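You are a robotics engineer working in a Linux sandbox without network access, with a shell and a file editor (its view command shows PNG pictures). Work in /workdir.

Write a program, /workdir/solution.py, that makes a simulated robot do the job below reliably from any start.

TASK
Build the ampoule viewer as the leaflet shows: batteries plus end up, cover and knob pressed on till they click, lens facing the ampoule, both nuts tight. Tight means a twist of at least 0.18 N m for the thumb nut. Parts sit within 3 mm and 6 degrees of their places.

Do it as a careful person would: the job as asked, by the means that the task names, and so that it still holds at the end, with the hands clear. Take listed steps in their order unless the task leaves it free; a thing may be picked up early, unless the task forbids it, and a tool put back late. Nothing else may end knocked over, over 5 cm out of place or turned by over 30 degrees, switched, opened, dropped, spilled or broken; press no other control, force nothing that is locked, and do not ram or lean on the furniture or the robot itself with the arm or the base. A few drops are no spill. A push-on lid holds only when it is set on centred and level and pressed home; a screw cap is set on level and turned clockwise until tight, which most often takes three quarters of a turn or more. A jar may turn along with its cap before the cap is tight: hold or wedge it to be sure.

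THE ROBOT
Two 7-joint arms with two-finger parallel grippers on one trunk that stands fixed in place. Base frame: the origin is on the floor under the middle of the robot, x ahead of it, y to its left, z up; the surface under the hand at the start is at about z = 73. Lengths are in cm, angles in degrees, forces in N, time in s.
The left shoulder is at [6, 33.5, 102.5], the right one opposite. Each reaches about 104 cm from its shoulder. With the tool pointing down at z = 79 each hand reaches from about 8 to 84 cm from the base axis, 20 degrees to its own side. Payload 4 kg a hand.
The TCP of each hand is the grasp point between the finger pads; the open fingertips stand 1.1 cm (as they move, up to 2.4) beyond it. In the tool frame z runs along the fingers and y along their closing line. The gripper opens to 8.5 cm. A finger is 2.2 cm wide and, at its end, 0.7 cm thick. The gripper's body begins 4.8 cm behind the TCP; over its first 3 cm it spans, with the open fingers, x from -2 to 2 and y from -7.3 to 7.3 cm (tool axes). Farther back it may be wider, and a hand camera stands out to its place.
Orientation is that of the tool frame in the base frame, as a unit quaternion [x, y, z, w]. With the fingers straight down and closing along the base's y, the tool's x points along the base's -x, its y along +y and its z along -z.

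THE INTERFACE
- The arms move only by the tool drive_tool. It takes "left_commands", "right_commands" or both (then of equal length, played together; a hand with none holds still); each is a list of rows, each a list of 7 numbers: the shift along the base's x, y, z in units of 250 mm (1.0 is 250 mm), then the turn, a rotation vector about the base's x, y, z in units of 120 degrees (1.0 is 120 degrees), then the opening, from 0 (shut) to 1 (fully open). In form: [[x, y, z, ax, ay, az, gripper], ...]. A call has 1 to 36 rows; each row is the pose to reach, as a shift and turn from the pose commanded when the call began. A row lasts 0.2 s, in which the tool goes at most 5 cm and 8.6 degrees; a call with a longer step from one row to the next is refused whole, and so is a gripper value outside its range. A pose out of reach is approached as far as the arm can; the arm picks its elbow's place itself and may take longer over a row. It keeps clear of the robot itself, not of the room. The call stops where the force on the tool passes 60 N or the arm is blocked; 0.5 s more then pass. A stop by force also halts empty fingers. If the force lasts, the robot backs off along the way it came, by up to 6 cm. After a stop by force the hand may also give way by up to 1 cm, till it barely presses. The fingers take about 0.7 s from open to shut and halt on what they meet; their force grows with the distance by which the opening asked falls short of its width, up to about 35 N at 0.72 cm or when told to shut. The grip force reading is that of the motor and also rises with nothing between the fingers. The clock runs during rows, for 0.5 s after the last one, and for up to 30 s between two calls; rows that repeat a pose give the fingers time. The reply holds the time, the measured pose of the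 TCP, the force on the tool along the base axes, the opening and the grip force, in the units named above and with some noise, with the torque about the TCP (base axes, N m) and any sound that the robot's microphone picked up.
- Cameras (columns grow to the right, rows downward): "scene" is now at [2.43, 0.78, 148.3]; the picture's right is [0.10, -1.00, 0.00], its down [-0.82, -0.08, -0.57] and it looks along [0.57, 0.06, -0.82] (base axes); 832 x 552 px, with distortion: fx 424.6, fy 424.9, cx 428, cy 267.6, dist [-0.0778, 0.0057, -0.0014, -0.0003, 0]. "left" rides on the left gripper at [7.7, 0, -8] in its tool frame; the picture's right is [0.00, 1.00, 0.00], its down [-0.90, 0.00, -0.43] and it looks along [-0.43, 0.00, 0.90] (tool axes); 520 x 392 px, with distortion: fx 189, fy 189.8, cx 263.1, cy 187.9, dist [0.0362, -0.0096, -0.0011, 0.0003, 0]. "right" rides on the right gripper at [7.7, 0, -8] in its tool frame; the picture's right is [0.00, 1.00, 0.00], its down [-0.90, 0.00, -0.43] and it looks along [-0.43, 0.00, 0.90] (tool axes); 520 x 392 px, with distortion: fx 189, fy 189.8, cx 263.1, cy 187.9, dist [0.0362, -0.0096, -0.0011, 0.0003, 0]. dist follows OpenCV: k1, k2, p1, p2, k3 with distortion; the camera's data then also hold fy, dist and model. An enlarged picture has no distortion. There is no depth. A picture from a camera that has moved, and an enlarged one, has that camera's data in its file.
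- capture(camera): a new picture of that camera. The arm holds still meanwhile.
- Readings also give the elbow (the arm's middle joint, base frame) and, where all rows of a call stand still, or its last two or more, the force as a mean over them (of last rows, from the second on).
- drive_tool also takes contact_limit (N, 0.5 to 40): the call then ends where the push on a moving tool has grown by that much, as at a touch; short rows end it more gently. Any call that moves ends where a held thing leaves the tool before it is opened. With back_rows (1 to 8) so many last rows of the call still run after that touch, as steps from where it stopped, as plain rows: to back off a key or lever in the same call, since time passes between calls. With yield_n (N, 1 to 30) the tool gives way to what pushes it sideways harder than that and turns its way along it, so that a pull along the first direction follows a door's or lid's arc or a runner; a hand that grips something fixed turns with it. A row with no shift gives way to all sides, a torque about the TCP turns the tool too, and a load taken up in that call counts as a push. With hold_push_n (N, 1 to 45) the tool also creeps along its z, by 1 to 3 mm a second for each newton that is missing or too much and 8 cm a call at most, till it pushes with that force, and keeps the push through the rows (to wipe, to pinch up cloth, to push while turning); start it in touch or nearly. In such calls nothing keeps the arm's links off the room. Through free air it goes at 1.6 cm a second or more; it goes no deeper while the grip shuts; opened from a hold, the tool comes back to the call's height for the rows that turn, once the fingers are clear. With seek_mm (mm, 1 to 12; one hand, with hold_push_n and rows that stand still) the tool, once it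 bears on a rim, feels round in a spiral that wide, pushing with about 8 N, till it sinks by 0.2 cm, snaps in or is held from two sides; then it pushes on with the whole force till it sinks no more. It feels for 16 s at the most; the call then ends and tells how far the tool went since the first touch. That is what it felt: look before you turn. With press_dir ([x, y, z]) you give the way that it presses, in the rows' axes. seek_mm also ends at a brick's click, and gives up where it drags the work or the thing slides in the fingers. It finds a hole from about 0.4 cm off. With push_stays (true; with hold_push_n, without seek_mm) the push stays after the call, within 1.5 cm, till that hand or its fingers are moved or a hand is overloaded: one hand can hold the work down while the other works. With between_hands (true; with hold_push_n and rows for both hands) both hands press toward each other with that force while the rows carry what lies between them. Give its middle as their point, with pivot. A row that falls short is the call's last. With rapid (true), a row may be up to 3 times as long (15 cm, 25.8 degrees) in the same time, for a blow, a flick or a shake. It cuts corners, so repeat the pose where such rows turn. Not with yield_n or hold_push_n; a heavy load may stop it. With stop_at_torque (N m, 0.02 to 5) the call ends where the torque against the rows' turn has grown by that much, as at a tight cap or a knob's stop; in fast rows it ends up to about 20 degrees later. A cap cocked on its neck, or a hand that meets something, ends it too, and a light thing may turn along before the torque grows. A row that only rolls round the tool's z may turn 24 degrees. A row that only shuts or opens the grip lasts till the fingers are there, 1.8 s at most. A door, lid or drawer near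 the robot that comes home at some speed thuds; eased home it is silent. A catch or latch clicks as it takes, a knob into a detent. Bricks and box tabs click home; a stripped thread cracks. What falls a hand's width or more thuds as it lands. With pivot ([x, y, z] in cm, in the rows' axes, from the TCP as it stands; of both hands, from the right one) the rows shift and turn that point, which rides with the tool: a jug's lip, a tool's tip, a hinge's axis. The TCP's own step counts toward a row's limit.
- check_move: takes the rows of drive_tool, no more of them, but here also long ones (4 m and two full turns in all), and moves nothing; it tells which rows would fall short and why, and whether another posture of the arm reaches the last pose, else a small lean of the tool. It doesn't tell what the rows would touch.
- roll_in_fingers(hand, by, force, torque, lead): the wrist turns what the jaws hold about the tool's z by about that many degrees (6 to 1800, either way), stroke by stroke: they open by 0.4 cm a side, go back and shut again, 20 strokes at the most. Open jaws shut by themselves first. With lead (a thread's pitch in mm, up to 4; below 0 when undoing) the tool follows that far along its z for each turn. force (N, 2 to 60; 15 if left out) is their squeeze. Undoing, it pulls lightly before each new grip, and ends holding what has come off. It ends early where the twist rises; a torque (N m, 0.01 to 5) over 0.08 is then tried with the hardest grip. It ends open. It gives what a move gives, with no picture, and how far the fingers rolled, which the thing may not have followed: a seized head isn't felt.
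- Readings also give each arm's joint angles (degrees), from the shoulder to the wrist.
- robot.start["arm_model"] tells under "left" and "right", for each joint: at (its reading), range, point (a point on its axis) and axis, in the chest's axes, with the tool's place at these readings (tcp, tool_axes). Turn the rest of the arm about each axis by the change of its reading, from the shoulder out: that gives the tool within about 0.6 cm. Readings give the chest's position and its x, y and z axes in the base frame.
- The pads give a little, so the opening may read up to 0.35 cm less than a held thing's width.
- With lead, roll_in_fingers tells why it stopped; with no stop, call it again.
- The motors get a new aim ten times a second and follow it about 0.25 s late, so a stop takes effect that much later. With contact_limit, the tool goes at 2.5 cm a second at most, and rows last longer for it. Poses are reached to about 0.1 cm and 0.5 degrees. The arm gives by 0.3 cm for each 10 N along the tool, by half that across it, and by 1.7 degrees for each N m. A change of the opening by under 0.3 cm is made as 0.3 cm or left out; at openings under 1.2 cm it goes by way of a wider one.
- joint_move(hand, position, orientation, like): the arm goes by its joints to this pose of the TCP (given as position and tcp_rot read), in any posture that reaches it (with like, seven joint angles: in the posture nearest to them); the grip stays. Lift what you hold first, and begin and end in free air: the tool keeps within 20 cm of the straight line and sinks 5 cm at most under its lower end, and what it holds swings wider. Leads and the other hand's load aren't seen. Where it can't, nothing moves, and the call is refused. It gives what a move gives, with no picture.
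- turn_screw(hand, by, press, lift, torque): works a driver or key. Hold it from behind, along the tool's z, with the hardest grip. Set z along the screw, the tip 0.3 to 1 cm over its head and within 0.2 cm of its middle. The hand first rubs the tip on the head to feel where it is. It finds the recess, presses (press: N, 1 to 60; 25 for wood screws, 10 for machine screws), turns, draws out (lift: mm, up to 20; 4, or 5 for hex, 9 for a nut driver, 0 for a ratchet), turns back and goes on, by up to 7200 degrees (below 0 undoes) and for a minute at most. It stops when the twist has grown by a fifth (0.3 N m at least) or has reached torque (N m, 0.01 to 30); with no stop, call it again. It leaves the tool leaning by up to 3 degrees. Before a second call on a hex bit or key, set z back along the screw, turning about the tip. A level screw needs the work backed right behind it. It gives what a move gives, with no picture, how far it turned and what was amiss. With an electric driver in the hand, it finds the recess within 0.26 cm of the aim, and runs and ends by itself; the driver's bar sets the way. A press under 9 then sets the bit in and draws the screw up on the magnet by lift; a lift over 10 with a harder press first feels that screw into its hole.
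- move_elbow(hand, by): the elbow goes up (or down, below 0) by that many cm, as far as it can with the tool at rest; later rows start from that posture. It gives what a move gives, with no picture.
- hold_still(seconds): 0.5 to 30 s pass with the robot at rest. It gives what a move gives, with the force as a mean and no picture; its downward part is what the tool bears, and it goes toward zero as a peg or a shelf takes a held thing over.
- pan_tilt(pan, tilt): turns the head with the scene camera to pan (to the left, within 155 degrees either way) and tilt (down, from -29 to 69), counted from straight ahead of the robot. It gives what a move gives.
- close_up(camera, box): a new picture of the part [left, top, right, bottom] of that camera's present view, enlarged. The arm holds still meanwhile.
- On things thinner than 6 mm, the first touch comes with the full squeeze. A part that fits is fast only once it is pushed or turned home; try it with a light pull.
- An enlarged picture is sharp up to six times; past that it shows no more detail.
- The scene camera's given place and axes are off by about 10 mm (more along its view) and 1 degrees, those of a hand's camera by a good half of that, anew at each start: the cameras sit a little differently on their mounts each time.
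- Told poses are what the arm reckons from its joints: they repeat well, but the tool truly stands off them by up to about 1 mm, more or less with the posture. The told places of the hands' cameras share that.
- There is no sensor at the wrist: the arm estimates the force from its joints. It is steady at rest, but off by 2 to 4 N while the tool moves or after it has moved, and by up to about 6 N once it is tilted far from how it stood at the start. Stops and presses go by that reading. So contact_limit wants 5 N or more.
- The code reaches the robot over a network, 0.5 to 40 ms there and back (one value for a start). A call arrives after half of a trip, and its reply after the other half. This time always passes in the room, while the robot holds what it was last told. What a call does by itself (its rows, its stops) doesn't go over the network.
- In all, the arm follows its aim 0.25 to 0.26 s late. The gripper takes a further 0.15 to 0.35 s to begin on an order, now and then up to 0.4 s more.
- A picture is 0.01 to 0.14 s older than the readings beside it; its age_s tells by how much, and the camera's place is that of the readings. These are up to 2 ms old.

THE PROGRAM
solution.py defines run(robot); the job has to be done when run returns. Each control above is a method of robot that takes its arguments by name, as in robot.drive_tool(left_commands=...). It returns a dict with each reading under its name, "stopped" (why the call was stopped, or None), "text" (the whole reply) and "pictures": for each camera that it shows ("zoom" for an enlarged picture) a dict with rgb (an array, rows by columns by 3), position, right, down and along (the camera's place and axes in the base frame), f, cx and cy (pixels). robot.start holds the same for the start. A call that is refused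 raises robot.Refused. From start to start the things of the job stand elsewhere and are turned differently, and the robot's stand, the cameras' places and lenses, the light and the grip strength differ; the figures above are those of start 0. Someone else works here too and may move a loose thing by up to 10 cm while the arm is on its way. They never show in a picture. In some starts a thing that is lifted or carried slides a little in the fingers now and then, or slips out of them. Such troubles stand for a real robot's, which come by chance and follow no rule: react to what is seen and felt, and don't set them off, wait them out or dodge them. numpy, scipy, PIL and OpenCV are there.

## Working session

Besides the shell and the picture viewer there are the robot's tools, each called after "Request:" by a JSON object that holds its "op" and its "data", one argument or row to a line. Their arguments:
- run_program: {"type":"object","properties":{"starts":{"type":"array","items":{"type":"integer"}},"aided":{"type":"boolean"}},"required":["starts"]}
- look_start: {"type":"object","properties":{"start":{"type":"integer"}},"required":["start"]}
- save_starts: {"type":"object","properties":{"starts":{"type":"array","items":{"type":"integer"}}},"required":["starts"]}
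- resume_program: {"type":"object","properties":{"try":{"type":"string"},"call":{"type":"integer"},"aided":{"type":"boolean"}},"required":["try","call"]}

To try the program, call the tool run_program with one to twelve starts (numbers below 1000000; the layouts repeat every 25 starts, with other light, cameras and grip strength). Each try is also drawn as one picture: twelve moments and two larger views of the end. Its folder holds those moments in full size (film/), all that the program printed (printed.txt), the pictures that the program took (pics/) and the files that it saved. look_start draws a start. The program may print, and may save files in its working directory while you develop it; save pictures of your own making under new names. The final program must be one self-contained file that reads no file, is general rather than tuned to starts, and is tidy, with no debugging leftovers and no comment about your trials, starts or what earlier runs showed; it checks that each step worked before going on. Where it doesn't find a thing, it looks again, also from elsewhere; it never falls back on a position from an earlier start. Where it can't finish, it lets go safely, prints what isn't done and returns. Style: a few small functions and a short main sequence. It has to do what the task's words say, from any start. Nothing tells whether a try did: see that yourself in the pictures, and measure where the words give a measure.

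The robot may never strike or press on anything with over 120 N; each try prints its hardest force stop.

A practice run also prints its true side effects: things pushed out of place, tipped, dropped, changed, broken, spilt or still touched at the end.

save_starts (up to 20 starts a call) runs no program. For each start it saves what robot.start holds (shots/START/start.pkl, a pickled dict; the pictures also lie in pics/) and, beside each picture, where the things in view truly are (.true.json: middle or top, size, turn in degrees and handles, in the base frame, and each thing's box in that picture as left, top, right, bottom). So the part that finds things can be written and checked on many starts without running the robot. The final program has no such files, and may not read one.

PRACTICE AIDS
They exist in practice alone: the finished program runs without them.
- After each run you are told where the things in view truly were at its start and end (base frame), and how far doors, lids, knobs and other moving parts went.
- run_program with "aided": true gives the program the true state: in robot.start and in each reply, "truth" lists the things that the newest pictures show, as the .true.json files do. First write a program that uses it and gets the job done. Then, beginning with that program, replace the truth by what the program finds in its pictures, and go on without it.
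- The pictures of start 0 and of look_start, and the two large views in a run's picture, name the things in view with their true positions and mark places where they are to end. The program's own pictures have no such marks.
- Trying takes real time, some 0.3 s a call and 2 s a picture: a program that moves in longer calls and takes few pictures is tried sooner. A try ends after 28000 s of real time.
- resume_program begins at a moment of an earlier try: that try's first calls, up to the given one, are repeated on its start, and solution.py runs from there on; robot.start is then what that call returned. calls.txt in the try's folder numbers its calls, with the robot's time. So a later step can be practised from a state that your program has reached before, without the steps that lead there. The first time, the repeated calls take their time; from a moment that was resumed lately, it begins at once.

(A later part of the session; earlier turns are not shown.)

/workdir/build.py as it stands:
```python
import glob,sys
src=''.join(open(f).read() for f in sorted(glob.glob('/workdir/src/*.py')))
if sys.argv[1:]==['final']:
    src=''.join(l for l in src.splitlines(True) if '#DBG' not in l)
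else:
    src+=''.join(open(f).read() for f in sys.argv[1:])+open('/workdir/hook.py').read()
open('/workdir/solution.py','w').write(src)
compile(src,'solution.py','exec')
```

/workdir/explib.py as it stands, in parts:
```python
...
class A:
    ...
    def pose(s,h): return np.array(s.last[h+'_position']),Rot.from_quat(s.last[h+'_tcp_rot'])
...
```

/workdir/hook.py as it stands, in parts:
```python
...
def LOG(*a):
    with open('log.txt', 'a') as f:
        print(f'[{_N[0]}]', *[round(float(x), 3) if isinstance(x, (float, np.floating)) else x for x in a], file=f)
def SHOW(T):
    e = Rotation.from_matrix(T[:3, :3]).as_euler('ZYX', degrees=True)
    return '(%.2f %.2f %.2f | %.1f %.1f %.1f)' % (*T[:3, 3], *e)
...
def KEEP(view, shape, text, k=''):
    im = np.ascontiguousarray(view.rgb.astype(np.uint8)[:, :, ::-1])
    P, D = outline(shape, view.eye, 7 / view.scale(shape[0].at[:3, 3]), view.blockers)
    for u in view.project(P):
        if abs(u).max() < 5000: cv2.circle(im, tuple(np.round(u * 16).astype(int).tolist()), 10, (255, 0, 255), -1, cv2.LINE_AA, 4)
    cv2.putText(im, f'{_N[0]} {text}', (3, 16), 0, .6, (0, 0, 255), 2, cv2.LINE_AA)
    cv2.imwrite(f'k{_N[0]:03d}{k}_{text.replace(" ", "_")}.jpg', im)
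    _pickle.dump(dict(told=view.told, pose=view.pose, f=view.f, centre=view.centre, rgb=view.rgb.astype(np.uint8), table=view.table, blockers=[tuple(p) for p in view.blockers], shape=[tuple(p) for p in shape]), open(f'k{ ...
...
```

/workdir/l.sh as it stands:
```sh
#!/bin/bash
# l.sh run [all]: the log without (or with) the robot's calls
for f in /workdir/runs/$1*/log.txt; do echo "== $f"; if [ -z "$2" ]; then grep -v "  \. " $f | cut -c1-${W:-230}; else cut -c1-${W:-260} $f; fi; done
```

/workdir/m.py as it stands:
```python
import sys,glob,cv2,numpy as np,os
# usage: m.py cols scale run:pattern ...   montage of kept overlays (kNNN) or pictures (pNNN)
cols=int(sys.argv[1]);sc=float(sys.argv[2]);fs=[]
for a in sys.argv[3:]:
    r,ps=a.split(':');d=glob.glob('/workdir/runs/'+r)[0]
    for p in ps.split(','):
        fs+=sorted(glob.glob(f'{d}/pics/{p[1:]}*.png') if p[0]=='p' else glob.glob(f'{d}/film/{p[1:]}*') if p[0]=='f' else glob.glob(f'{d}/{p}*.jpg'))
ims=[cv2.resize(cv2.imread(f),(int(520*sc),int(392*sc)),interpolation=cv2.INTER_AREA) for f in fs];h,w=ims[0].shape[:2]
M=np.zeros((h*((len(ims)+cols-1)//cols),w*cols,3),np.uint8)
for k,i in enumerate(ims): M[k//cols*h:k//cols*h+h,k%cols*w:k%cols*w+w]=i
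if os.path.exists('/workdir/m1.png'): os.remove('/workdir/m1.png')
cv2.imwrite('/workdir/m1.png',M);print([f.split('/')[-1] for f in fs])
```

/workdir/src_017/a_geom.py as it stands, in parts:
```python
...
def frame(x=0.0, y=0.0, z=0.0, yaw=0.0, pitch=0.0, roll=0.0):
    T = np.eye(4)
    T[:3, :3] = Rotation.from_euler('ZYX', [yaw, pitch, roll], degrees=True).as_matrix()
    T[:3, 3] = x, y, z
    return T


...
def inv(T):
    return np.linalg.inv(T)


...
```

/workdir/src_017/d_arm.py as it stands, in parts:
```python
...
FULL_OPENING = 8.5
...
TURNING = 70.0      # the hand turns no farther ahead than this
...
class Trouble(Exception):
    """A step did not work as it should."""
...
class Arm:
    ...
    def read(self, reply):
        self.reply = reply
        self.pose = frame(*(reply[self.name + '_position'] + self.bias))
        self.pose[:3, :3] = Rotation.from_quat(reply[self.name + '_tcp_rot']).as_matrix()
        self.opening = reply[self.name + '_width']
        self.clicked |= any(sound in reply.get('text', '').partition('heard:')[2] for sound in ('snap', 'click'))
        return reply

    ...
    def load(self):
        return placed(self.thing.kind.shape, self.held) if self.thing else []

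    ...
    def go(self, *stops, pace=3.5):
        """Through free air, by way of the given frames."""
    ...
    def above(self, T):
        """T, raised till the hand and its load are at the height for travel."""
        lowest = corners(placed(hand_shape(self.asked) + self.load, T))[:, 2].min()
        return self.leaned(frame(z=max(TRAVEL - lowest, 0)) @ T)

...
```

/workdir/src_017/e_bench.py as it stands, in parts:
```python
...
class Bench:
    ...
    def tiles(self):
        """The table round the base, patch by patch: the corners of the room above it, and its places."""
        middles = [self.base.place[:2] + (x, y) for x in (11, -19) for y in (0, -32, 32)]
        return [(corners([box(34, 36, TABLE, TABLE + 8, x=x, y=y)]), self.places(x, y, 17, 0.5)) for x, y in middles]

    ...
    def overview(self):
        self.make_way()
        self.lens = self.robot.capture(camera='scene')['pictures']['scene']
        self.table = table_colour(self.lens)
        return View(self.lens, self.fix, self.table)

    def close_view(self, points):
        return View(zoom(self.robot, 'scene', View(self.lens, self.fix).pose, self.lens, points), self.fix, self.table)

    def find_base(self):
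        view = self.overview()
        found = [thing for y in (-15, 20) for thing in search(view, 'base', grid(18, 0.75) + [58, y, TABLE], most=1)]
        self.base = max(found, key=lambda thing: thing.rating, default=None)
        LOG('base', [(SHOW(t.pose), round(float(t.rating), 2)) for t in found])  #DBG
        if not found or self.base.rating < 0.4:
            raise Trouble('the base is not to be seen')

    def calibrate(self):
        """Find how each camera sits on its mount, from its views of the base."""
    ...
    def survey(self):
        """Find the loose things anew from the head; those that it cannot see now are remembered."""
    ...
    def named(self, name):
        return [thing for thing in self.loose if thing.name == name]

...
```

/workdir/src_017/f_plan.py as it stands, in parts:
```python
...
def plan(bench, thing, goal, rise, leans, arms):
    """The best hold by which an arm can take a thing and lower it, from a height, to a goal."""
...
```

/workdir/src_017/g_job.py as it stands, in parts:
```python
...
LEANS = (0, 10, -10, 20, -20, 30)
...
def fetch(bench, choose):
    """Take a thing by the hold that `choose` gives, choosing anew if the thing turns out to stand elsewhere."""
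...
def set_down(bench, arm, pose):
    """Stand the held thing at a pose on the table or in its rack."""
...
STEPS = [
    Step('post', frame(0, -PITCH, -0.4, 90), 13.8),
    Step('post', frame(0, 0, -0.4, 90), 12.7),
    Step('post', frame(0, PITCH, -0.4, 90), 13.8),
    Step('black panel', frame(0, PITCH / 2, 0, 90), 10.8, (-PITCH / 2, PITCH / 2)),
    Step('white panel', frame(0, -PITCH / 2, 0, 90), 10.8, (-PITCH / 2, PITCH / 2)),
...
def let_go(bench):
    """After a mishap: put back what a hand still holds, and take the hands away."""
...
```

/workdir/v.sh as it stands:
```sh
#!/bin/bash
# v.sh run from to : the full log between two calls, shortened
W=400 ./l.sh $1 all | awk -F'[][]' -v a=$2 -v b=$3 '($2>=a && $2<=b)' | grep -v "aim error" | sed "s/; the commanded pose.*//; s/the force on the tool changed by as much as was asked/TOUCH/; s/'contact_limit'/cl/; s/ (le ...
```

```bash
cd /workdir; python3 - <<'E'
import pickle,glob
s=pickle.load(open(glob.glob('shots/*/start.pkl')[0],'rb'))
for k in ('left','right'):
    m=s['arm_model'][k]
    print(k,[ (j['range']) for j in m['joints']] if 'joints' in m else m)
E
cat shots/0/pics/000_scene.true.json | head -c 900; cat x1.py | head -30
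```

```text
left {'at': [-34.74, 36.34, -80.69, 82.82, 35.78, 90.33, 136.48], 'range': [[-175.0, 175.0], [-126.0, 126.0], [-175.0, 175.0], [2.0, 145.0], [-175.0, 175.0], [-117.0, 117.0], [-175.0, 175.0]], 'point': [[6.0, 33.0, -12.84], [5.69, 33.44, 0.0], [15.57, 41.07, 16.95], [25.46, 47.8, 34.27], [40.22, 33.07, 34.76], [47.88, 25.76, 34.81], [47.87, 25.75, 18.07]], 'axis': [[0.0, 0.0, -1.0], [-0.5698, 0.8218, 0.0], [0.4869, 0.3376, 0.8056], [0.561, 0.586, -0.5847], [0.725, -0.6887, 0.0055], [0.6887, 0.7251, -0.0001], [-0.0002, 0.0001, -1.0]], 'slides': [False, False, False, False, False, False, False], 'tcp': [47.86, 25.75, 3.86], 'tool_axes': [[-1.0, 0.0002, 0.0002], [0.0002, 1.0, 0.0001], [-0.0002, 0.0001, -1.0]]}
right {'at': [-1.74, 19.97, -42.37, 76.92, 13.39, 87.93, 140.62], 'range': [[-175.0, 175.0], [-126.0, 126.0], [-175.0, 175.0], [2.0, 145.0], [-175.0, 175.0], [-117.0, 117.0], [-175.0, 175.0]], 'point': [[6.0, -33.0, -12.84], [5.98, -33.54, 0.0], [13.15, -34.39, 19.77], [19.94, -34.13, 39.69], [35.67, -20.44, 39.15], [43.85, -13.72, 38.8], [43.89, -13.69, 22.05]], 'axis': [[0.0, 0.0, 1.0], [0.0303, 0.9995, 0.0], [-0.3414, 0.0103, -0.9399], [-0.6108, 0.7576, 0.2302], [-0.7732, -0.6333, 0.0331], [-0.6337, 0.7736, -0.0013], [-0.0032, -0.001, 1.0]], 'slides': [False, False, False, False, False, False, False], 'tcp': [43.93, -13.68, 7.85], 'tool_axes': [[-1.0, 0.0009, -0.0032], [0.0009, 1.0, 0.001], [0.0032, 0.001, -1.0]]}
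{"time_s": 0.0, "things": [{"name": "grooved post", "centre": [50.3, 37.9, 79.4], "size": [2.4, 2.0, 11.2], "yaw": -92.0, "tilt": 0, "foot_top_z": [73.8, 85.0], "box": [253, 237, 284, 278]}, {"name": "grooved post", "centre": [50.1, 32.3, 79.4], "size": [2.4, 2.0, 11.2], "yaw": -92.0, "tilt": 0, "foot_top_z": [73.8, 85.0], "box": [281, 240, 309, 282]}, {"name": "grooved post", "centre": [49.9, 26.7, 79.4], "size": [2.4, 2.0, 11.2], "yaw": -92.0, "tilt": 0, "foot_top_z": [73.8, 85.0], "box": [309, 243, 333, 285]}, {"name": "black panel", "centre": [69.9, 16.2, 79.1], "size": [9.4, 0.3, 10.7], "yaw": -87.0, "tilt": 2, "foot_top_z": [73.8, 84.5], "box": [365, 180, 411, 214]}, {"name": "white panel", "centre": [70.6, 3.0, 79.1], "size": [9.4, 0.3, 10.7], "yaw": -87.0, "tilt": 2, "foot_top_z": [73.8, 84.5], "box": [426, 182, 471, 216]}, {"name": "lamp bar", "centre": [70.5, 44.1, 73.8], "size
def run(robot):
    bench = Bench(robot)
    for arm in bench.arms:
        spot = tool(26, 70 * arm.side, 104, 110 * arm.side)
        arm.travel(spot)
        LOG(arm.reply[arm.name + '_joint angles'])
        arm.read(robot.joint_move(hand=arm.name, position=spot[:3, 3].tolist(), orientation=Rotation.from_matrix(spot[:3, :3]).as_quat().tolist(), like=[-65, 15, -10, 90, 5, 75, 125]))
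        LOG(arm.reply[arm.name + '_joint angles'])
    bench.lens = robot.capture(camera='scene')['pictures']['scene']
    arm = bench.arms[1]
    for yaw in (-90, -180):
        arm.asked = 4
        arm.travel(frame(38, 0, 100, 0, 45) @ tool(0, 0, 0, yaw))
        v = View(zoom(robot._r, 'scene', View(bench.lens).pose, bench.lens, corners(placed([box(16,16,-17,3)], arm.pose))), table=bench.table)
        KEEP(v, placed(hand_shape(4), arm.pose), 'hand')
        LOG(arm.pose.tolist())
```

```bash
cd /workdir; cat > x_drop.py <<'E'


_drive, DROPS, _rng = Arm.drive, {}, np.random.default_rng(5)
def _dropping(self, frames, **options):
    if self.thing and DROPS.get(self.thing.name) and len(frames) > 9 and not options:
        DROPS[self.thing.name] -= 1
        k = int(_rng.integers(3, len(frames) - 3))
        turns = [Rotation.from_matrix(T[:3, :3] @ self.pose[:3, :3].T).as_rotvec(degrees=True) for T in frames]
        rows = [[*((T - self.pose)[:3, 3] / 25), *(turn / 120), min(1, (self.asked + 2.2 * (i >= k)) / FULL_OPENING)] for i, (T, turn) in enumerate(zip(frames, turns))][:k + 5]
        LOG('INJECT drop', self.thing.name, 'row', k, 'of', len(frames), SHOW(frames[min(k + 1, len(frames) - 1)] @ self.held), 'step', (frames[min(k + 1, len(frames) - 1)] - frames[k])[:3, 3])
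        self.read(self.robot.drive_tool(**{self.name + '_commands': np.array(rows).tolist()}))
        frames = [self.pose] * 5
    return _drive(self, frames, **options)
Arm.drive = _dropping
E
cat > x1.py <<'E'


def run(robot):
    global _rng
    bench = Bench(robot)
    bench.find_base(); bench.calibrate(); bench.survey()
    seed = int(robot.start['left_position'][0] * 100)
    _rng = np.random.default_rng(seed)
    pace = 3.5 if seed % 2 else 1.5
    LOG('PACE', pace)
    for k in (2, 5, 9, 12, 11, 10, 7, 14, 8, 3):
        step = STEPS[k]
        try:
            def choose():
                for thing in bench.named(step.name):
                    hold = plan(bench, thing, bench.base.pose @ step.seat, step.entry + 3, LEANS, bench.arms)
                    if hold: return thing, hold
                raise Trouble('none')
            hold = fetch(bench, choose)
            arm = hold.arm
            thing = arm.thing
            DROPS[step.name] = 1
            T = frame(z=step.entry + 3) @ hold.put @ inv(arm.held)
            ends = [arm.above(arm.pose), arm.above(T)]
            inner = [frame(x=min(TURNING - end[0, 3], 0)) @ end for end in ends]
            arm.go(ends[0], *inner, ends[1], T, pace=pace)
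            LOG('no drop'); set_down(bench, arm, thing.pose)
        except Slip as t:
            bench.loose.remove(thing)
            let_go(bench)
            bench.overview()
            LOG('TRUTH', [(t['name'], t['centre'], t['tilt'], t['yaw']) for t in robot.truth if step.name in t['name']])
        except Trouble as t:
            LOG('TROUBLE', t); let_go(bench)
    bench.overview()
    for room, places in bench.tiles():
        v = bench.close_view(room); KEEP(v, bench.base.shape, 'tile')
    bench.overview()
    import pickle
    pickle.dump(dict(base=bench.base.pose, fix=bench.fix, table=bench.table, truth=robot.truth, loose=[(t.name, t.pose) for t in bench.loose], racks=[tuple(p) for p in bench.racks]), open('state.pkl', 'wb'))
E
python3 build.py x_drop.py x1.py
```

```text
(no output)
```

Request:
{"op": "run_program", "data": {
  "starts": [50,51,53,55,57,59],
  "aided": true
}}

```text
start 50: the program ran to its end; ended at 303 s after 146 calls; force stops 0; side effects: none; picture: runs/018_start50/film.png
truly, at the start (base frame, cm): grooved post middle [50.3, 37.9, 79.4], turned -92.0 degrees; grooved post middle [50.1, 32.3, 79.4], turned -92.0 degrees; grooved post middle [49.9, 26.7, 79.4], turned -92.0 degrees; black panel middle [69.9, 16.2, 79.1], turned -87.0 degrees; white panel middle [70.6, 3.0, 79.1], turned -87.0 degrees; lamp bar middle [70.5, 44.1, 73.8], turned 19.0 degrees; battery middle [65.9, 29.1, 75.5], turned 66.0 degrees; battery middle [35.6, 32.1, 75.5], turned -1.0 degrees; spinner cup middle [38.1, 3.2, 74.4], turned 62.0 degrees; lens stalk middle [61.6, -25.2, 75.0], turned 159.0 degrees; magnifying lens middle [53.9, 9.3, 77.9], turned -17.0 degrees; test ampoule middle [46.3, -21.1, 77.1], turned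 -69.0 degrees; thumb nut middle [56.6, -9.3, 73.7], turned -14.0 degrees; thumb nut middle [75.7, -7.7, 73.7], turned 14.0 degrees; battery cover middle [61.5, -19.0, 74.4], turned -102.0 degrees; dimmer knob middle [67.5, -24.7, 73.9], turned -51.0 degrees
truly, at the end (base frame, cm): grooved post middle [56.9, 38.0, 75.4], turned -85.0 degrees; grooved post middle [50.1, 32.3, 79.4], turned -92.0 degrees; grooved post middle [49.9, 26.7, 79.4], turned -92.0 degrees; black panel middle [61.8, 14.3, 76.5], turned -113.0 degrees; white panel middle [70.6, 3.0, 79.1], turned -88.0 degrees; lamp bar middle [70.5, 44.1, 73.8], turned 19.0 degrees; battery middle [67.4, 28.2, 74.3], turned 57.0 degrees; battery middle [35.6, 32.1, 75.5], turned -1.0 degrees; spinner cup middle [38.1, 3.2, 74.4], turned 63.0 degrees; lens stalk middle [62.2, -14.2, 73.6], turned 103.0 degrees; magnifying lens middle [56.4, 11.1, 75.4], turned 98.0 degrees; test ampoule middle [48.8, -9.9, 73.7], turned -9.0 degrees; thumb nut middle [56.2, 7.4, 75.9], turned 99.0 degrees; thumb nut middle [75.7, -7.7, 73.7], turned 14.0 degrees; battery cover middle [36.3, 26.0, 74.4], turned 0.0 degrees; dimmer knob middle [58.2, -14.3, 74.1], turned -130.0 degrees

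start 51: the program ran to its end; ended at 317 s after 159 calls; force stops 0; side effects: none; picture: runs/018_start51/film.png
truly, at the start (base frame, cm): grooved post middle [56.6, 33.5, 79.4], turned -77.0 degrees; grooved post middle [57.9, 28.0, 79.4], turned -77.0 degrees; grooved post middle [59.2, 22.6, 79.4], turned -77.0 degrees; black panel middle [70.7, 10.3, 79.1], turned -91.0 degrees; white panel middle [70.4, -2.9, 79.1], turned -91.0 degrees; lamp bar middle [66.7, 30.1, 73.8], turned -89.0 degrees; battery middle [73.6, 37.9, 75.5], turned 154.0 degrees; battery middle [37.7, 24.0, 75.5], turned -105.0 degrees; spinner cup middle [68.2, -18.5, 74.4], turned 147.0 degrees; lens stalk middle [63.2, -17.8, 75.0], turned -138.0 degrees; magnifying lens middle [62.5, -29.8, 76.3], turned 99.0 degrees; test ampoule middle [39.6, -30.5, 77.1], turned -98.0 degrees; thumb nut middle [77.4, -24.8, 73.7], turned 57.0 degrees; thumb nut middle [64.6, -13.2, 73.7], turned 95.0 degrees; battery cover middle [33.3, 0.9, 74.4], turned 87.0 degrees; dimmer knob middle [50.3, -22.2, 73.9], turned 89.0 degrees
truly, at the end (base frame, cm): grooved post middle [56.5, 33.4, 79.4], turned -76.0 degrees; grooved post middle [57.8, 28.0, 79.4], turned -76.0 degrees; grooved post middle [59.2, 22.6, 79.4], turned -76.0 degrees; black panel middle [64.1, 11.5, 75.3], turned -105.0 degrees; white panel middle [70.5, -2.9, 79.1], turned -91.0 degrees; lamp bar middle [66.7, 30.1, 73.8], turned -89.0 degrees; battery middle [62.0, 27.7, 74.3], turned -166.0 degrees; battery middle [37.7, 24.0, 75.5], turned -105.0 degrees; spinner cup middle [66.8, -9.3, 74.6], turned 52.0 degrees; lens stalk middle [63.2, -17.9, 73.6], turned -66.0 degrees; magnifying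 lens middle [58.8, -20.3, 76.3], turned 97.0 degrees; test ampoule middle [48.3, -9.8, 78.3], turned -110.0 degrees; thumb nut middle [75.5, -24.5, 73.7], turned 51.0 degrees; thumb nut middle [64.6, -13.2, 73.7], turned 95.0 degrees; battery cover middle [30.8, 0.0, 74.4], turned 64.0 degrees; dimmer knob middle [53.8, -17.1, 73.9], turned 32.0 degrees

start 53: the program ran to its end; ended at 326 s after 160 calls; force stops 0; side effects: av cell2 on the floor; av cover on the floor; picture: runs/018_start53/film.png
truly, at the start (base frame, cm): grooved post middle [54.4, 28.2, 79.4], turned -75.0 degrees; grooved post middle [55.9, 22.8, 79.4], turned -75.0 degrees; grooved post middle [57.4, 17.4, 79.4], turned -75.0 degrees; black panel middle [70.4, 7.8, 79.1], turned -86.0 degrees; white panel middle [71.4, -5.3, 79.1], turned -86.0 degrees; lamp bar middle [75.3, 31.6, 73.8], turned 158.0 degrees; battery middle [48.3, 4.5, 75.5], turned -86.0 degrees; battery middle [40.8, 11.0, 75.5], turned -150.0 degrees; spinner cup middle [63.3, -23.7, 74.4], turned 7.0 degrees; lens stalk middle [45.0, 8.2, 75.0], turned 17.0 degrees; magnifying lens middle [57.5, -11.8, 77.9], turned -150.0 degrees; test ampoule middle [53.8, -36.7, 77.1], turned -95.0 degrees; thumb nut middle [80.7, -18.8, 73.7], turned -18.0 degrees; thumb nut middle [33.3, -34.9, 73.7], turned -179.0 degrees; battery cover middle [40.5, -0.6, 74.4], turned 47.0 degrees; dimmer knob middle [71.6, -13.8, 73.9], turned -102.0 degrees
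truly, at the end (base frame, cm): grooved post middle [54.4, 28.3, 79.4], turned -75.0 degrees; grooved post middle [55.8, 22.9, 79.4], turned -75.0 degrees; grooved post middle [57.3, 17.4, 79.4], turned -71.0 degrees; black panel middle [66.6, 1.9, 75.4], turned -112.0 degrees; white panel middle [71.6, -5.4, 79.1], turned -85.0 degrees; lamp bar middle [75.3, 31.6, 73.8], turned 158.0 degrees; battery middle [48.3, 4.5, 75.5], turned -86.0 degrees; spinner cup middle [62.7, -23.7, 74.4], turned -1.0 degrees; lens stalk middle [64.5, -10.5, 75.2], turned 55.0 degrees; magnifying lens middle [57.5, -10.5, 75.4], turned -131.0 degrees; test ampoule middle [56.6, -17.2, 76.7], turned -113.0 degrees; thumb nut middle [80.7, -18.8, 73.7], turned -18.0 degrees; thumb nut middle [41.0, -8.7, 73.7], turned 58.0 degrees; battery cover middle [30.6, 2.7, 2.1], turned -133.0 degrees; dimmer knob middle [69.9, -16.0, 74.1], turned -34.0 degrees; white order box inner wall middle [41.1, 68.0, 73.1], turned to 0.0 degrees (shut 90.0, open 0.0)
truly, parts that move: white order box inner wall turns from 90 (shut) to 0 (open) degrees: 0 at the start, 0 to 0 on the way, 0 at the end

start 55: the program ran to its end; ended at 279 s after 141 calls; force stops 0; side effects: none; picture: runs/018_start55/film.png
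truly, at the start (base frame, cm): grooved post middle [49.8, 30.2, 79.4], turned -67.0 degrees; grooved post middle [52.0, 25.0, 79.4], turned -67.0 degrees; grooved post middle [54.1, 19.9, 79.4], turned -67.0 degrees; black panel middle [67.3, 4.8, 79.1], turned -90.0 degrees; white panel middle [67.1, -8.4, 79.1], turned -90.0 degrees; lamp bar middle [67.4, 34.8, 73.8], turned 102.0 degrees; battery middle [39.3, 0.3, 75.5], turned -41.0 degrees; battery middle [58.5, 37.1, 75.5], turned -47.0 degrees; spinner cup middle [52.6, -24.6, 74.4], turned -60.0 degrees; lens stalk middle [74.1, -14.1, 75.0], turned 64.0 degrees; magnifying lens middle [44.5, -23.8, 76.3], turned -104.0 degrees; test ampoule middle [37.1, -27.3, 77.1], turned -99.0 degrees; thumb nut middle [72.1, -22.5, 73.7], turned 98.0 degrees; battery cover middle [74.1, -33.5, 74.4], turned -108.0 degrees; dimmer knob middle [75.3, 3.4, 73.9], turned -5.0 degrees; peg board middle [52.0, 25.0, 74.4], turned -67.0 degrees
truly, at the end (base frame, cm): grooved post middle [49.8, 30.2, 79.4], turned -67.0 degrees; grooved post middle [52.0, 25.0, 79.4], turned -67.0 degrees; grooved post middle [54.2, 19.9, 79.4], turned -57.0 degrees; black panel middle [56.1, -27.9, 77.7], turned 168.0 degrees; white panel middle [67.1, -8.4, 79.1], turned -91.0 degrees; lamp bar middle [67.4, 34.8, 73.8], turned 102.0 degrees; battery middle [63.4, 8.3, 74.3], turned 179.0 degrees; battery middle [58.5, 37.1, 75.5], turned -47.0 degrees; spinner cup middle [53.9, 11.1, 76.2], turned 19.0 degrees; magnifying lens middle [43.1, -25.1, 73.8], turned 87.0 degrees; test ampoule middle [47.0, -22.7, 73.7], turned 40.0 degrees; thumb nut middle [71.9, -22.5, 73.7], turned 74.0 degrees; thumb nut middle [74.1, -6.4,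 73.7], turned -4.0 degrees; battery cover middle [82.3, -38.0, 74.4], turned -106.0 degrees; dimmer knob middle [75.3, 3.4, 73.9], turned -5.0 degrees; white order box inner wall middle [36.1, 73.0, 73.1], turned to 0.0 degrees (shut 90.0, open 0.0)
truly, parts that move: white order box inner wall turns from 90 (shut) to 0 (open) degrees: 0 at the start, 0 to 0 on the way, 0 at the end; white order box wall top turns from 90 (shut) to 0 (open) degrees: -0 at the start, -0 to -0 on the way, -0 at the end; white order box front wall turns from 90 (shut) to 0 (open) degrees: -0 at the start, -0 to -0 on the way, -0 at the end

start 57: the program ran to its end; ended at 331 s after 157 calls; force stops 0; side effects: none; picture: runs/018_start57/film.png
truly, at the start (base frame, cm): grooved post middle [44.9, 24.6, 79.4], turned -58.0 degrees; grooved post middle [47.9, 19.9, 79.4], turned -58.0 degrees; grooved post middle [50.9, 15.1, 79.4], turned -58.0 degrees; black panel middle [71.9, -9.4, 79.1], turned -94.0 degrees; white panel middle [71.0, -22.5, 79.1], turned -94.0 degrees; lamp bar middle [80.3, 31.1, 73.8], turned 5.0 degrees; battery middle [74.9, 11.7, 75.5], turned -46.0 degrees; battery middle [40.5, 0.8, 75.5], turned 136.0 degrees; spinner cup middle [67.7, -39.2, 74.4], turned -1.0 degrees; lens stalk middle [47.8, -12.5, 75.0], turned 132.0 degrees; magnifying lens middle [48.9, -37.6, 76.3], turned 109.0 degrees; test ampoule middle [58.1, -38.2, 77.1], turned -87.0 degrees; thumb nut middle [63.7, -21.7, 73.7], turned -83.0 degrees; thumb nut middle [48.5, -22.6, 73.7], turned 79.0 degrees; battery cover middle [77.9, -37.5, 74.4], turned -58.0 degrees; dimmer knob middle [48.1, 1.0, 73.9], turned -29.0 degrees
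truly, at the end (base frame, cm): grooved post middle [57.1, 21.7, 74.0], turned -69.0 degrees; grooved post middle [47.9, 19.9, 79.4], turned -58.0 degrees; grooved post middle [50.9, 15.1, 79.4], turned -58.0 degrees; black panel middle [69.8, 2.7, 74.2], turned -89.0 degrees; white panel middle [71.0, -22.6, 79.1], turned -94.0 degrees; lamp bar middle [80.3, 31.1, 73.8], turned 5.0 degrees; battery middle [72.3, 13.2, 74.3], turned 62.0 degrees; battery middle [40.5, 0.8, 75.5], turned 136.0 degrees; spinner cup middle [64.4, -18.1, 74.6], turned -37.0 degrees; lens stalk middle [39.6, -15.3, 73.6], turned 44.0 degrees; magnifying lens middle [51.5, -29.6, 75.2], turned 101.0 degrees; test ampoule middle [58.5, -20.0, 76.7], turned -101.0 degrees; thumb nut middle [63.7, -21.7, 73.7], turned -83.0 degrees; thumb nut middle [47.5, -14.8, 73.7], turned 33.0 degrees; battery cover middle [77.9, -37.4, 74.4], turned -57.0 degrees; dimmer knob middle [54.1, -9.7, 75.5], turned 8.0 degrees

start 59: the program ran to its end; ended at 319 s after 151 calls; force stops 0; side effects: none; picture: runs/018_start59/film.png
truly, at the start (base frame, cm): grooved post middle [40.9, 29.0, 79.4], turned -101.0 degrees; grooved post middle [39.8, 23.5, 79.4], turned -101.0 degrees; grooved post middle [38.8, 18.0, 79.4], turned -101.0 degrees; black panel middle [67.2, 21.1, 79.1], turned -92.0 degrees; white panel middle [66.6, 7.9, 79.1], turned -92.0 degrees; lamp bar middle [67.3, 41.4, 73.8], turned -80.0 degrees; battery middle [47.6, 43.3, 75.5], turned -105.0 degrees; battery middle [44.5, 48.9, 75.5], turned 44.0 degrees; spinner cup middle [62.5, -11.4, 74.4], turned -81.0 degrees; lens stalk middle [46.1, -0.3, 75.0], turned -94.0 degrees; magnifying lens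 middle [62.9, -3.0, 76.3], turned -36.0 degrees; test ampoule middle [48.0, -21.3, 77.1], turned -108.0 degrees; thumb nut middle [36.6, -5.2, 73.7], turned -54.0 degrees; thumb nut middle [69.1, -2.8, 73.7], turned -47.0 degrees; battery cover middle [65.9, -20.2, 74.4], turned -7.0 degrees; dimmer knob middle [70.3, -13.9, 73.9], turned -162.0 degrees
truly, at the end (base frame, cm): grooved post middle [40.9, 29.0, 79.4], turned -101.0 degrees; grooved post middle [39.8, 23.5, 79.4], turned -101.0 degrees; grooved post middle [54.0, 8.0, 75.6], turned 159.0 degrees; black panel middle [67.5, 21.0, 79.1], turned -92.0 degrees; white panel middle [66.5, 7.9, 79.1], turned -92.0 degrees; lamp bar middle [67.3, 41.4, 73.8], turned -80.0 degrees; battery middle [49.7, 29.3, 75.5], turned 96.0 degrees; battery middle [44.5, 48.9, 75.5], turned 44.0 degrees; spinner cup middle [62.5, -11.5, 74.4], turned -73.0 degrees; lens stalk middle [46.1, -0.3, 75.0], turned -94.0 degrees; magnifying lens middle [70.5, 5.4, 74.1], turned 179.0 degrees; test ampoule middle [48.0, -21.3, 77.1], turned -97.0 degrees; thumb nut middle [54.5, 15.1, 75.3], turned -99.0 degrees; thumb nut middle [69.1, -2.8, 73.7], turned -47.0 degrees; battery cover middle [64.7, -25.8, 74.4], turned -10.0 degrees; dimmer knob middle [70.0, -13.9, 73.9], turned -172.0 degrees
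```

```bash
cd /workdir; W=900 ./l.sh 018 | grep -E "==|PACE|INJECT|TROUBLE|no drop" | cut -c1-150; python3 m.py 3 1.25 018_start50:f13 018_start51:f13 018_start53:f13 018_start55:f13 018_start57:f13 018_start59:f13; ls runs/018_start50/film runs/018_start50/pics | tail -30 | tr '\n' ' '
```

```text
== /workdir/runs/018_start50/log.txt
[29] PACE 3.5
[36] INJECT drop post row 4 of 14 (50.41 37.91 91.00 | 87.4 0.0 0.3) step [0. 0. 0.]
[48] INJECT drop battery row 5 of 17 (63.31 27.24 91.01 | 90.1 0.1 -0.3) step [-2.684 -1.892 -0.002]
[60] INJECT drop stalk row 10 of 23 (54.85 -7.39 90.82 | -80.5 0.2 -0.4) step [-1.161  2.973 -0.001]
[65] TROUBLE none
[72] INJECT drop ampoule row 14 of 21 (53.66 7.49 91.00 | -45.0 0.0 -0.0) step [ 0. -0.  0.]
[84] INJECT drop cup row 3 of 17 (38.20 3.33 90.97 | -45.0 0.3 -0.2) step [0.    0.    2.993]
[96] INJECT drop knob row 15 of 21 (49.87 -2.01 87.89 | -60.0 0.0 -0.0) step [ 0.     0.    -2.994]
[108] INJECT drop nut row 6 of 15 (57.22 -2.37 90.82 | 101.3 0.1 0.3) step [0.272 3.476 0.03 ]
[120] INJECT drop cover row 14 of 22 (50.93 13.06 90.94 | -91.0 -0.0 -0.0) step [-1.073  3.222 -0.001]
[133] INJECT drop black panel row 7 of 13 (61.69 13.79 91.00 | 90.6 -0.0 -0.4) step [-2.739 -0.795 -0.   ]
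== /workdir/runs/018_start51/log.txt
[29] PACE 1.5
[36] INJECT drop post row 6 of 28 (56.56 33.46 88.17 | 103.5 -0.1 0.3) step [0.    0.    1.417]
[48] INJECT drop battery row 8 of 36 (73.72 37.80 91.00 | 104.8 0.4 -1.9) step [0.  0.  1.5]
[60] INJECT drop stalk row 3 of 36 (63.13 -17.82 83.42 | -44.9 0.1 -0.9) step [0.    0.    1.482]
[72] INJECT drop lens row 16 of 36 (58.54 -20.42 91.00 | -84.2 -0.0 -0.2) step [-0.567  1.347 -0.   ]
[84] INJECT drop ampoule row 24 of 36 (48.31 -9.92 91.01 | -45.0 -0.6 -0.1) step [ 0.581  1.373 -0.001]
[96] INJECT drop cup row 14 of 36 (64.11 -12.71 90.97 | -66.5 0.3 -0.1) step [-0.815  1.169 -0.001]
[108] INJECT drop knob row 11 of 32 (50.19 -19.46 90.89 | -87.3 -0.2 0.5) step [-0.05   1.381 -0.001]
[121] INJECT drop nut row 11 of 36 (74.39 -24.87 90.61 | 60.0 0.1 -0.2) step [-1.412  0.     0.   ]
[134] INJECT drop cover row 10 of 33 (33.23 0.93 90.95 | 86.8 0.1 0.2) step [0. 0. 0.]
[146] INJECT drop black panel row 5 of 25 (71.26 10.14 86.79 | 89.2 0.9 -4.8) step [0.    0.    1.417]
== /workdir/runs/018_start53/log.txt
[29] PACE 3.5
[36] INJECT drop post row 3 of 13 (57.35 17.50 91.00 | 104.6 -0.0 0.0) step [0.    0.    2.848]
[48] INJECT drop battery row 12 of 16 (54.81 7.89 84.46 | -60.1 -0.0 -0.0) step [ 0.     0.    -3.268]
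[60] INJECT drop stalk row 10 of 17 (53.99 -2.41 90.82 | -60.1 -0.0 -0.0) step [ 0. -0.  0.]
[72] INJECT drop lens row 6 of 19 (56.49 -8.83 91.01 | 49.8 0.1 -2.5) step [-0.376  1.035 -0.001]
[84] INJECT drop ampoule row 10 of 22 (56.71 -16.13 91.01 | -45.1 -0.8 -0.0) step [ 0.483  3.417 -0.003]
[96] INJECT drop cup row 4 of 19 (63.24 -23.61 90.97 | -75.3 0.3 -0.1) step [0. 0. 0.]
[108] INJECT drop knob row 3 of 19 (71.67 -13.61 90.89 | -59.6 -0.5 0.9) step [0.   0.   2.97]
[121] INJECT drop nut row 18 of 23 (60.01 3.12 90.95 | 73.0 0.4 -0.4) step [1.904 2.722 0.023]
[135] INJECT drop cover row 10 of 17 (54.81 6.39 90.94 | 89.9 0.0 0.0) step [ 2.665  1.003 -0.   ]
[147] INJECT drop black panel row 9 of 14 (63.80 3.07 91.00 | 89.9 0.0 0.0) step [-2.063 -1.593  0.001]
== /workdir/runs/018_start55/log.txt
[29] PACE 3.5
[36] INJECT drop post row 5 of 11 (55.38 18.41 91.00 | 107.3 0.0 0.2) step [ 1.144 -1.588 -0.001]
[48] INJECT drop battery row 10 of 16 (49.82 12.96 91.00 | 75.0 0.0 0.0) step [0. 0. 0.]
[59] TROUBLE the fingers met something at the stalk
[68] INJECT drop lens row 7 of 19 (46.25 -13.81 91.01 | -98.7 -0.0 -0.3) step [ 0.547  3.293 -0.001]
[80] INJECT drop ampoule row 7 of 22 (42.12 -18.28 91.02 | -44.9 -1.1 -0.0) step [ 1.652  2.982 -0.002]
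[92] INJECT drop cup row 16 of 20 (53.62 2.66 81.39 | -45.0 0.0 -0.0) step [ 0.     0.    -3.189]
[97] TROUBLE none
[104] INJECT drop nut row 5 of 20 (70.10 -22.37 90.69 | -105.2 0.3 -0.3) step [-2.118  0.     0.   ]
[116] INJECT drop cover row 3 of 29 (74.28 -33.47 90.95 | -108.0 0.2 0.8) step [0.    0.    3.012]
[128] INJECT drop black panel row 6 of 12 (61.82 7.02 91.00 | 89.7 0.3 -1.4) step [-2.739  1.09   0.001]
== /workdir/runs/018_start57/log.txt
[29] PACE 1.5
[36] INJECT drop post row 15 of 29 (51.61 19.01 91.01 | 110.7 0.1 0.5) step [ 1.104 -0.945 -0.001]
[48] INJECT drop battery row 9 of 36 (75.29 11.54 91.03 | 105.0 2.1 -3.4) step [0.    0.    1.373]
[60] INJECT drop stalk row 14 of 30 (51.75 -6.14 90.82 | -65.5 0.1 -0.2) step [ 0.76   1.253 -0.001]
[72] INJECT drop lens row 18 of 36 (50.80 -24.10 91.00 | -78.0 0.0 0.2) step [ 0.219  1.449 -0.   ]
[84] INJECT drop ampoule row 21 of 36 (58.45 -20.20 91.01 | -37.5 -0.6 -0.0) step [ 0.018  1.483 -0.001]
[96] INJECT drop cup row 25 of 36 (62.54 -17.94 90.97 | -70.4 0.3 0.0) step [-0.355  1.416 -0.001]
[108] INJECT drop knob row 18 of 31 (54.18 -10.59 90.88 | 57.1 -0.0 0.1) step [ 0.676 -1.286 -0.   ]
[120] INJECT drop nut row 17 of 36 (53.65 -12.28 90.77 | 55.0 0.9 -2.4) step [0.64  1.301 0.015]
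[132] INJECT drop cover row 3 of 36 (78.02 -37.31 83.49 | 122.6 0.8 -0.8) step [0.    0.    1.494]
[144] INJECT drop black panel row 24 of 28 (63.91 3.19 89.70 | -89.9 0.3 0.4) step [ 0.   0.  -1.3]
== /workdir/runs/018_start59/log.txt
[31] PACE 1.5
[38] INJECT drop post row 17 of 26 (50.26 21.18 91.01 | 85.1 -0.1 -0.2) step [1.43  0.401 0.   ]
[50] INJECT drop battery row 18 of 35 (48.89 31.69 91.00 | 102.7 0.0 -0.1) step [ 0.156 -1.469 -0.   ]
[63] TROUBLE the stalk is hard to make out
[72] INJECT drop lens row 9 of 34 (63.58 -2.53 91.01 | -37.1 -2.5 5.4) step [0. 0. 0.]
[84] INJECT drop ampoule row 10 of 36 (48.43 -19.77 91.04 | -30.7 -1.9 -0.8) step [ 0.239  1.464 -0.002]
[96] INJECT drop cup row 21 of 36 (56.25 5.58 90.96 | -53.9 0.1 0.1) step [-0.525  1.403 -0.   ]
[108] INJECT drop knob row 12 of 36 (68.91 -12.89 90.89 | -88.3 -0.3 0.1) step [-1.122  0.938 -0.   ]
[120] INJECT drop nut row 26 of 36 (51.73 14.35 90.92 | 75.6 0.0 -0.1) step [0.888 1.153 0.012]
[129] TROUBLE the fingers met something at the cover
[138] INJECT drop black panel row 5 of 21 (67.44 21.15 86.74 | 87.5 0.0 -1.9) step [0.    0.    1.423]
141_zoom.json 141_zoom.png 146_right.json 146_right.png 150_scene.json 150_scene.png 152_zoom.json 152_zoom.png 156_zoom.json 156_zoom.png 161_left.json 161_left.png 163_scene.json 163_scene.png 164_scene.json 164_scene.png 165_zoom.json 165_zoom.png 166_zoom.json 166_zoom.png 167_zoom.json 167_zoom.png 168_zoom.json 168_zoom.png 169_zoom.json 169_zoom.png 170_zoom.json 170_zoom.png 171_scene.json 171_scene.png Traceback (most recent call last):
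  File "/workdir/m.py", line 8, in <module>
    ims=[cv2.resize(cv2.imread(f),(int(520*sc),int(392*sc)),interpolation=cv2.INTER_AREA) for f in fs];h,w=ims[0].shape[:2]
                                                                                                           ~~~^^^
IndexError: list index out of range
```

```bash
cd /workdir; W=200 ./v.sh 018_start55 54 62 | cut -c1-170; echo; W=200 ./v.sh 018_start59 54 64 | cut -c1-170; W=200 ./v.sh 018_start59 124 130 | cut -c1-170;  W=900 ./l.sh 018_start59 | grep survey;  W=900 ./l.sh 018_start55 | grep survey; ls runs/018_start59/ | grep jpg | tr '\n' ' '
```

```text
[54]  r  15r t 129.1 [48.18, -45.52, 83.57] F [-1.4, -1.7, -0.7] w 2.76 0.1 j7 78.0 
[55] inspect stalk (48.21 -45.47 73.00 | 0.0 -0.0 -0.0) -> (49.62 -47.26 73.00 | -0.0 -0.0 0.0) 0.351 [0.0, 0.35, 0.3]
[55] plan stalk right cost 0.541 w 1.2 (49.62 -47.26 77.55 | 60.0 -0.0 180.0) (49.02 2.66 79.15 | 120.0 -0.0 -180.0)
[56]  r  10r t 132.2 [49.56, -47.35, 83.59] F [-0.2, -0.8, 0.7] w 2.76 0.1 j7 78.6 
[57] inspect stalk (49.62 -47.26 73.00 | -0.0 -0.0 0.0) -> (49.93 -46.65 73.00 | 0.0 -0.0 -0.0) 0.331 [0.19, 0.3, 0.33, 0.27]
[58]  r  4r t 134.2 [49.86, -46.75, 81.29] F [-0.3, -0.3, 1.8] w 2.76 0.5 j7 77.7 
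[59]  r {cl: 8} 8r t 135.2 [49.9, -46.81, 81.27] F [-1.3, -0.9, 0.3] w 2.76 0.1 j7 77.9 stopped in row 2: TOUCH
[59] TROUBLE the fingers met something at the stalk
[61]  r  17r t 139.1 [25.91, -70.05, 104.01] F [-0.1, -1.8, -0.7] w 2.76 0.1 j7 133.8 
[61] plan lens right cost 0.159 w 1.0 (44.56 -23.68 80.05 | 76.5 0.0 180.0) (49.02 2.66 84.45 | 90.0 0.0 -180.0)
[62]  r  20r t 143.6 [44.49, -23.67, 86.11] F [-0.6, -0.2, 1.9] w 2.43 0.0 j7 52.4 

[54]  l  16r t 138.0 [25.95, 69.99, 103.93] F [1.2, -0.9, -0.2] w 1.68 0.1 j7 134.1 
[55] TRUTH [('battery', [49.7, 29.3, 75.5], 180, 96.0), ('battery', [44.5, 48.9, 75.5], 0, 44.0), ('battery cover', [65.9, -20.2, 74.4], 0, -7.0)]
[55] plan stalk right cost 0.606 w 1.2 (48.13 -35.72 77.55 | 75.0 0.0 -180.0) (49.01 12.58 79.15 | 120.0 -0.0 180.0)
[56]  r  18r t 142.4 [48.29, -35.74, 83.55] F [0.1, 1.2, 0.3] w 2.65 0.0 j7 76.3 
[57] inspect stalk (48.13 -35.72 73.00 | 0.0 0.0 -0.0) -> (49.45 -37.49 73.00 | 0.0 -0.0 -0.0) 0.347 [0.01, 0.34, 0.35, 0.01]
[57] plan stalk right cost 0.557 w 1.2 (49.45 -37.49 77.55 | 75.0 0.0 180.0) (49.01 12.58 79.15 | 120.0 -0.0 180.0)
[58]  r  10r t 145.7 [49.45, -37.6, 83.58] F [-1.1, 0.6, 0.4] w 2.65 0.1 j7 78.2 
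[59] inspect stalk (49.45 -37.49 73.00 | 0.0 -0.0 -0.0) -> (50.73 -35.58 73.00 | 0.0 -0.0 0.0) 0.391 [0.22, 0.39, 0.32, 0.32]
[59] plan stalk right cost 1.462 w 1.2 (50.73 -35.58 77.55 | 90.0 -0.0 180.0) (49.01 12.58 79.15 | 120.0 -0.0 180.0)
[60]  r  12r t 149.7 [50.84, -35.61, 83.67] F [0.4, 0.7, 0.9] w 2.65 0.1 j7 87.4 
[61] inspect stalk (50.73 -35.58 73.00 | 0.0 -0.0 0.0) -> (49.49 -37.49 73.00 | -0.0 -0.0 -0.0) 0.415 [0.32, 0.36, 0.42, 0.06]
[61] plan stalk right cost 0.557 w 1.2 (49.49 -37.49 77.55 | 75.0 0.0 180.0) (49.01 12.58 79.15 | 120.0 -0.0 180.0)
[62]  r  12r t 153.5 [49.54, -37.61, 83.57] F [-0.4, 0.3, 1.9] w 2.65 0.0 j7 77.7 
[63] inspect stalk (49.49 -37.49 73.00 | -0.0 -0.0 -0.0) -> (50.73 -35.62 73.00 | -0.0 -0.0 0.0) 0.374 [0.19, 0.37, 0.3, 0.26]
[63] TROUBLE the stalk is hard to make out
[124]  l  19r t 281.2 [26.07, 69.93, 103.93] F [1.4, -0.9, -0.6] w 1.55 0.1 j7 128.6 
[125] TRUTH [('thumb nut', [54.5, 15.1, 75.3], 180, -99.0), ('thumb nut', [69.1, -2.8, 73.7], 0, -47.0)]
[125] plan cover right cost 1.402 w 4.18 (65.89 -20.13 75.92 | 173.0 0.0 -180.0) (49.82 21.38 80.48 | 90.0 -0.1 180.0)
[126]  r  25r t 286.8 [66.04, -20.2, 81.96] F [-0.5, 0.2, 0.8] w 5.71 0.1 j7 152.4 
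[127] inspect cover (65.89 -20.13 73.00 | -7.0 -0.0 -0.0) -> (65.93 -20.17 72.99 | -6.9 0.0 0.0) 0.944 [0.94, 0.94]
[128]  r  4r t 288.6 [66.01, -20.17, 79.44] F [-0.2, 0.2, 0.2] w 5.71 0.1 j7 152.4 
[129]  r {cl: 8} 7r t 290.6 [65.98, -20.13, 77.19] F [0.1, 0.1, 1.7] w 5.75 0.3 j7 151.6 stopped in row 7: TOUCH
[129] TROUBLE the fingers met something at the cover
[31] survey cover 65.9,-20.1,73.0 -7 r98; knob 70.2,-13.8,73.0 0 r96; nut 36.6,-5.1,73.0 0 r91; cup 62.5,-11.3,73.0 0 r87; vial 50.2,-31.6,73.0 0 r86; lens 63.0,-2.9,73.0 143 r85; black panel 67.2,21.1,73.7 87 r84; vial 56.7,-31.5,73.0 0 r83; bar 67.5,41.6,73.0 -79 r82; vial 69.4,-31.5,73.0 0 r78; battery 47.7,43.5,73.0 0 r78; vial 63.1,-31.5,73.0 0 r77; white panel 66.5,7.9,73.7 87 r76; post 38.8,18.1,73.8 78 r73; battery 44.6,49.1,73.0 0 r73; ampoule 48.0,-21.2,73.4 0 r67; block 49.7,-15.4,73.0 71 r66; post 40.9,29.1,73.8 78 r66; nut 69.1,-2.7,73.0 0 r65; post 39.9,23.6,73.8 97 r54; stalk 48.1,-35.7,73.0 0 r46
[29] survey bar 67.5,35.0,73.0 102 r99; cover 74.1,-33.4,73.0 72 r98; black panel 67.2,4.9,73.7 89 r93; cup 52.6,-24.4,73.0 0 r91; nut 72.2,-22.4,73.0 0 r87; lens 44.6,-23.7,73.0 76 r85; vial 56.8,-41.4,73.0 0 r82; vial 50.2,-41.5,73.0 0 r82; vial 69.5,-41.5,73.0 0 r79; vial 63.1,-41.5,73.0 0 r77; post 54.2,20.0,73.8 113 r77; post 52.0,25.2,73.8 113 r77; block 38.0,-21.2,73.0 80 r73; white panel 67.1,-8.3,73.7 89 r72; battery 39.4,0.5,73.0 0 r71; post 49.8,30.4,73.8 113 r68; ampoule 37.1,-27.2,73.4 0 r65; battery 58.6,37.3,73.0 0 r63; stalk 48.2,-45.5,73.0 0 r46
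k033_inspect_post.jpg k037_hold_post.jpg k045_inspect_battery.jpg k049_hold_battery.jpg k057_inspect_stalk.jpg k059_inspect_stalk.jpg k061_inspect_stalk.jpg k063_inspect_stalk.jpg k067_inspect_lens.jpg k071_hold_lens.jpg k079_inspect_ampoule.jpg k083_hold_ampoule.jpg k091_inspect_cup.jpg k095_hold_cup.jpg k103_inspect_knob.jpg k107_hold_knob.jpg k115_inspect_nut.jpg k119_hold_nut.jpg k127_inspect_cover.jpg k133_inspect_black_panel.jpg k137_hold_black_panel.jpg k145_tile.jpg k146_tile.jpg k147_tile.jpg k148_tile.jpg k149_tile.jpg k150_tile.jpg 
```

```bash
cd /workdir; python3 m.py 3 1 018_start59:k057,k059,k127,k145,k146 018_start55:k057; ls runs/018_start59/pics | head -40 | grep png | tr '\n' ' '
```

```text
['k057_inspect_stalk.jpg', 'k059_inspect_stalk.jpg', 'k127_inspect_cover.jpg', 'k145_tile.jpg', 'k146_tile.jpg', 'k057_inspect_stalk.jpg']
000_left.png 000_right.png 000_scene.png 007_scene.png 008_zoom.png 011_zoom.png 013_zoom.png 015_zoom.png 018_zoom.png 023_zoom.png 025_zoom.png 028_zoom.png 030_zoom.png 033_scene.png 034_zoom.png 035_zoom.png 036_zoom.png 037_zoom.png 038_zoom.png 039_zoom.png 
```

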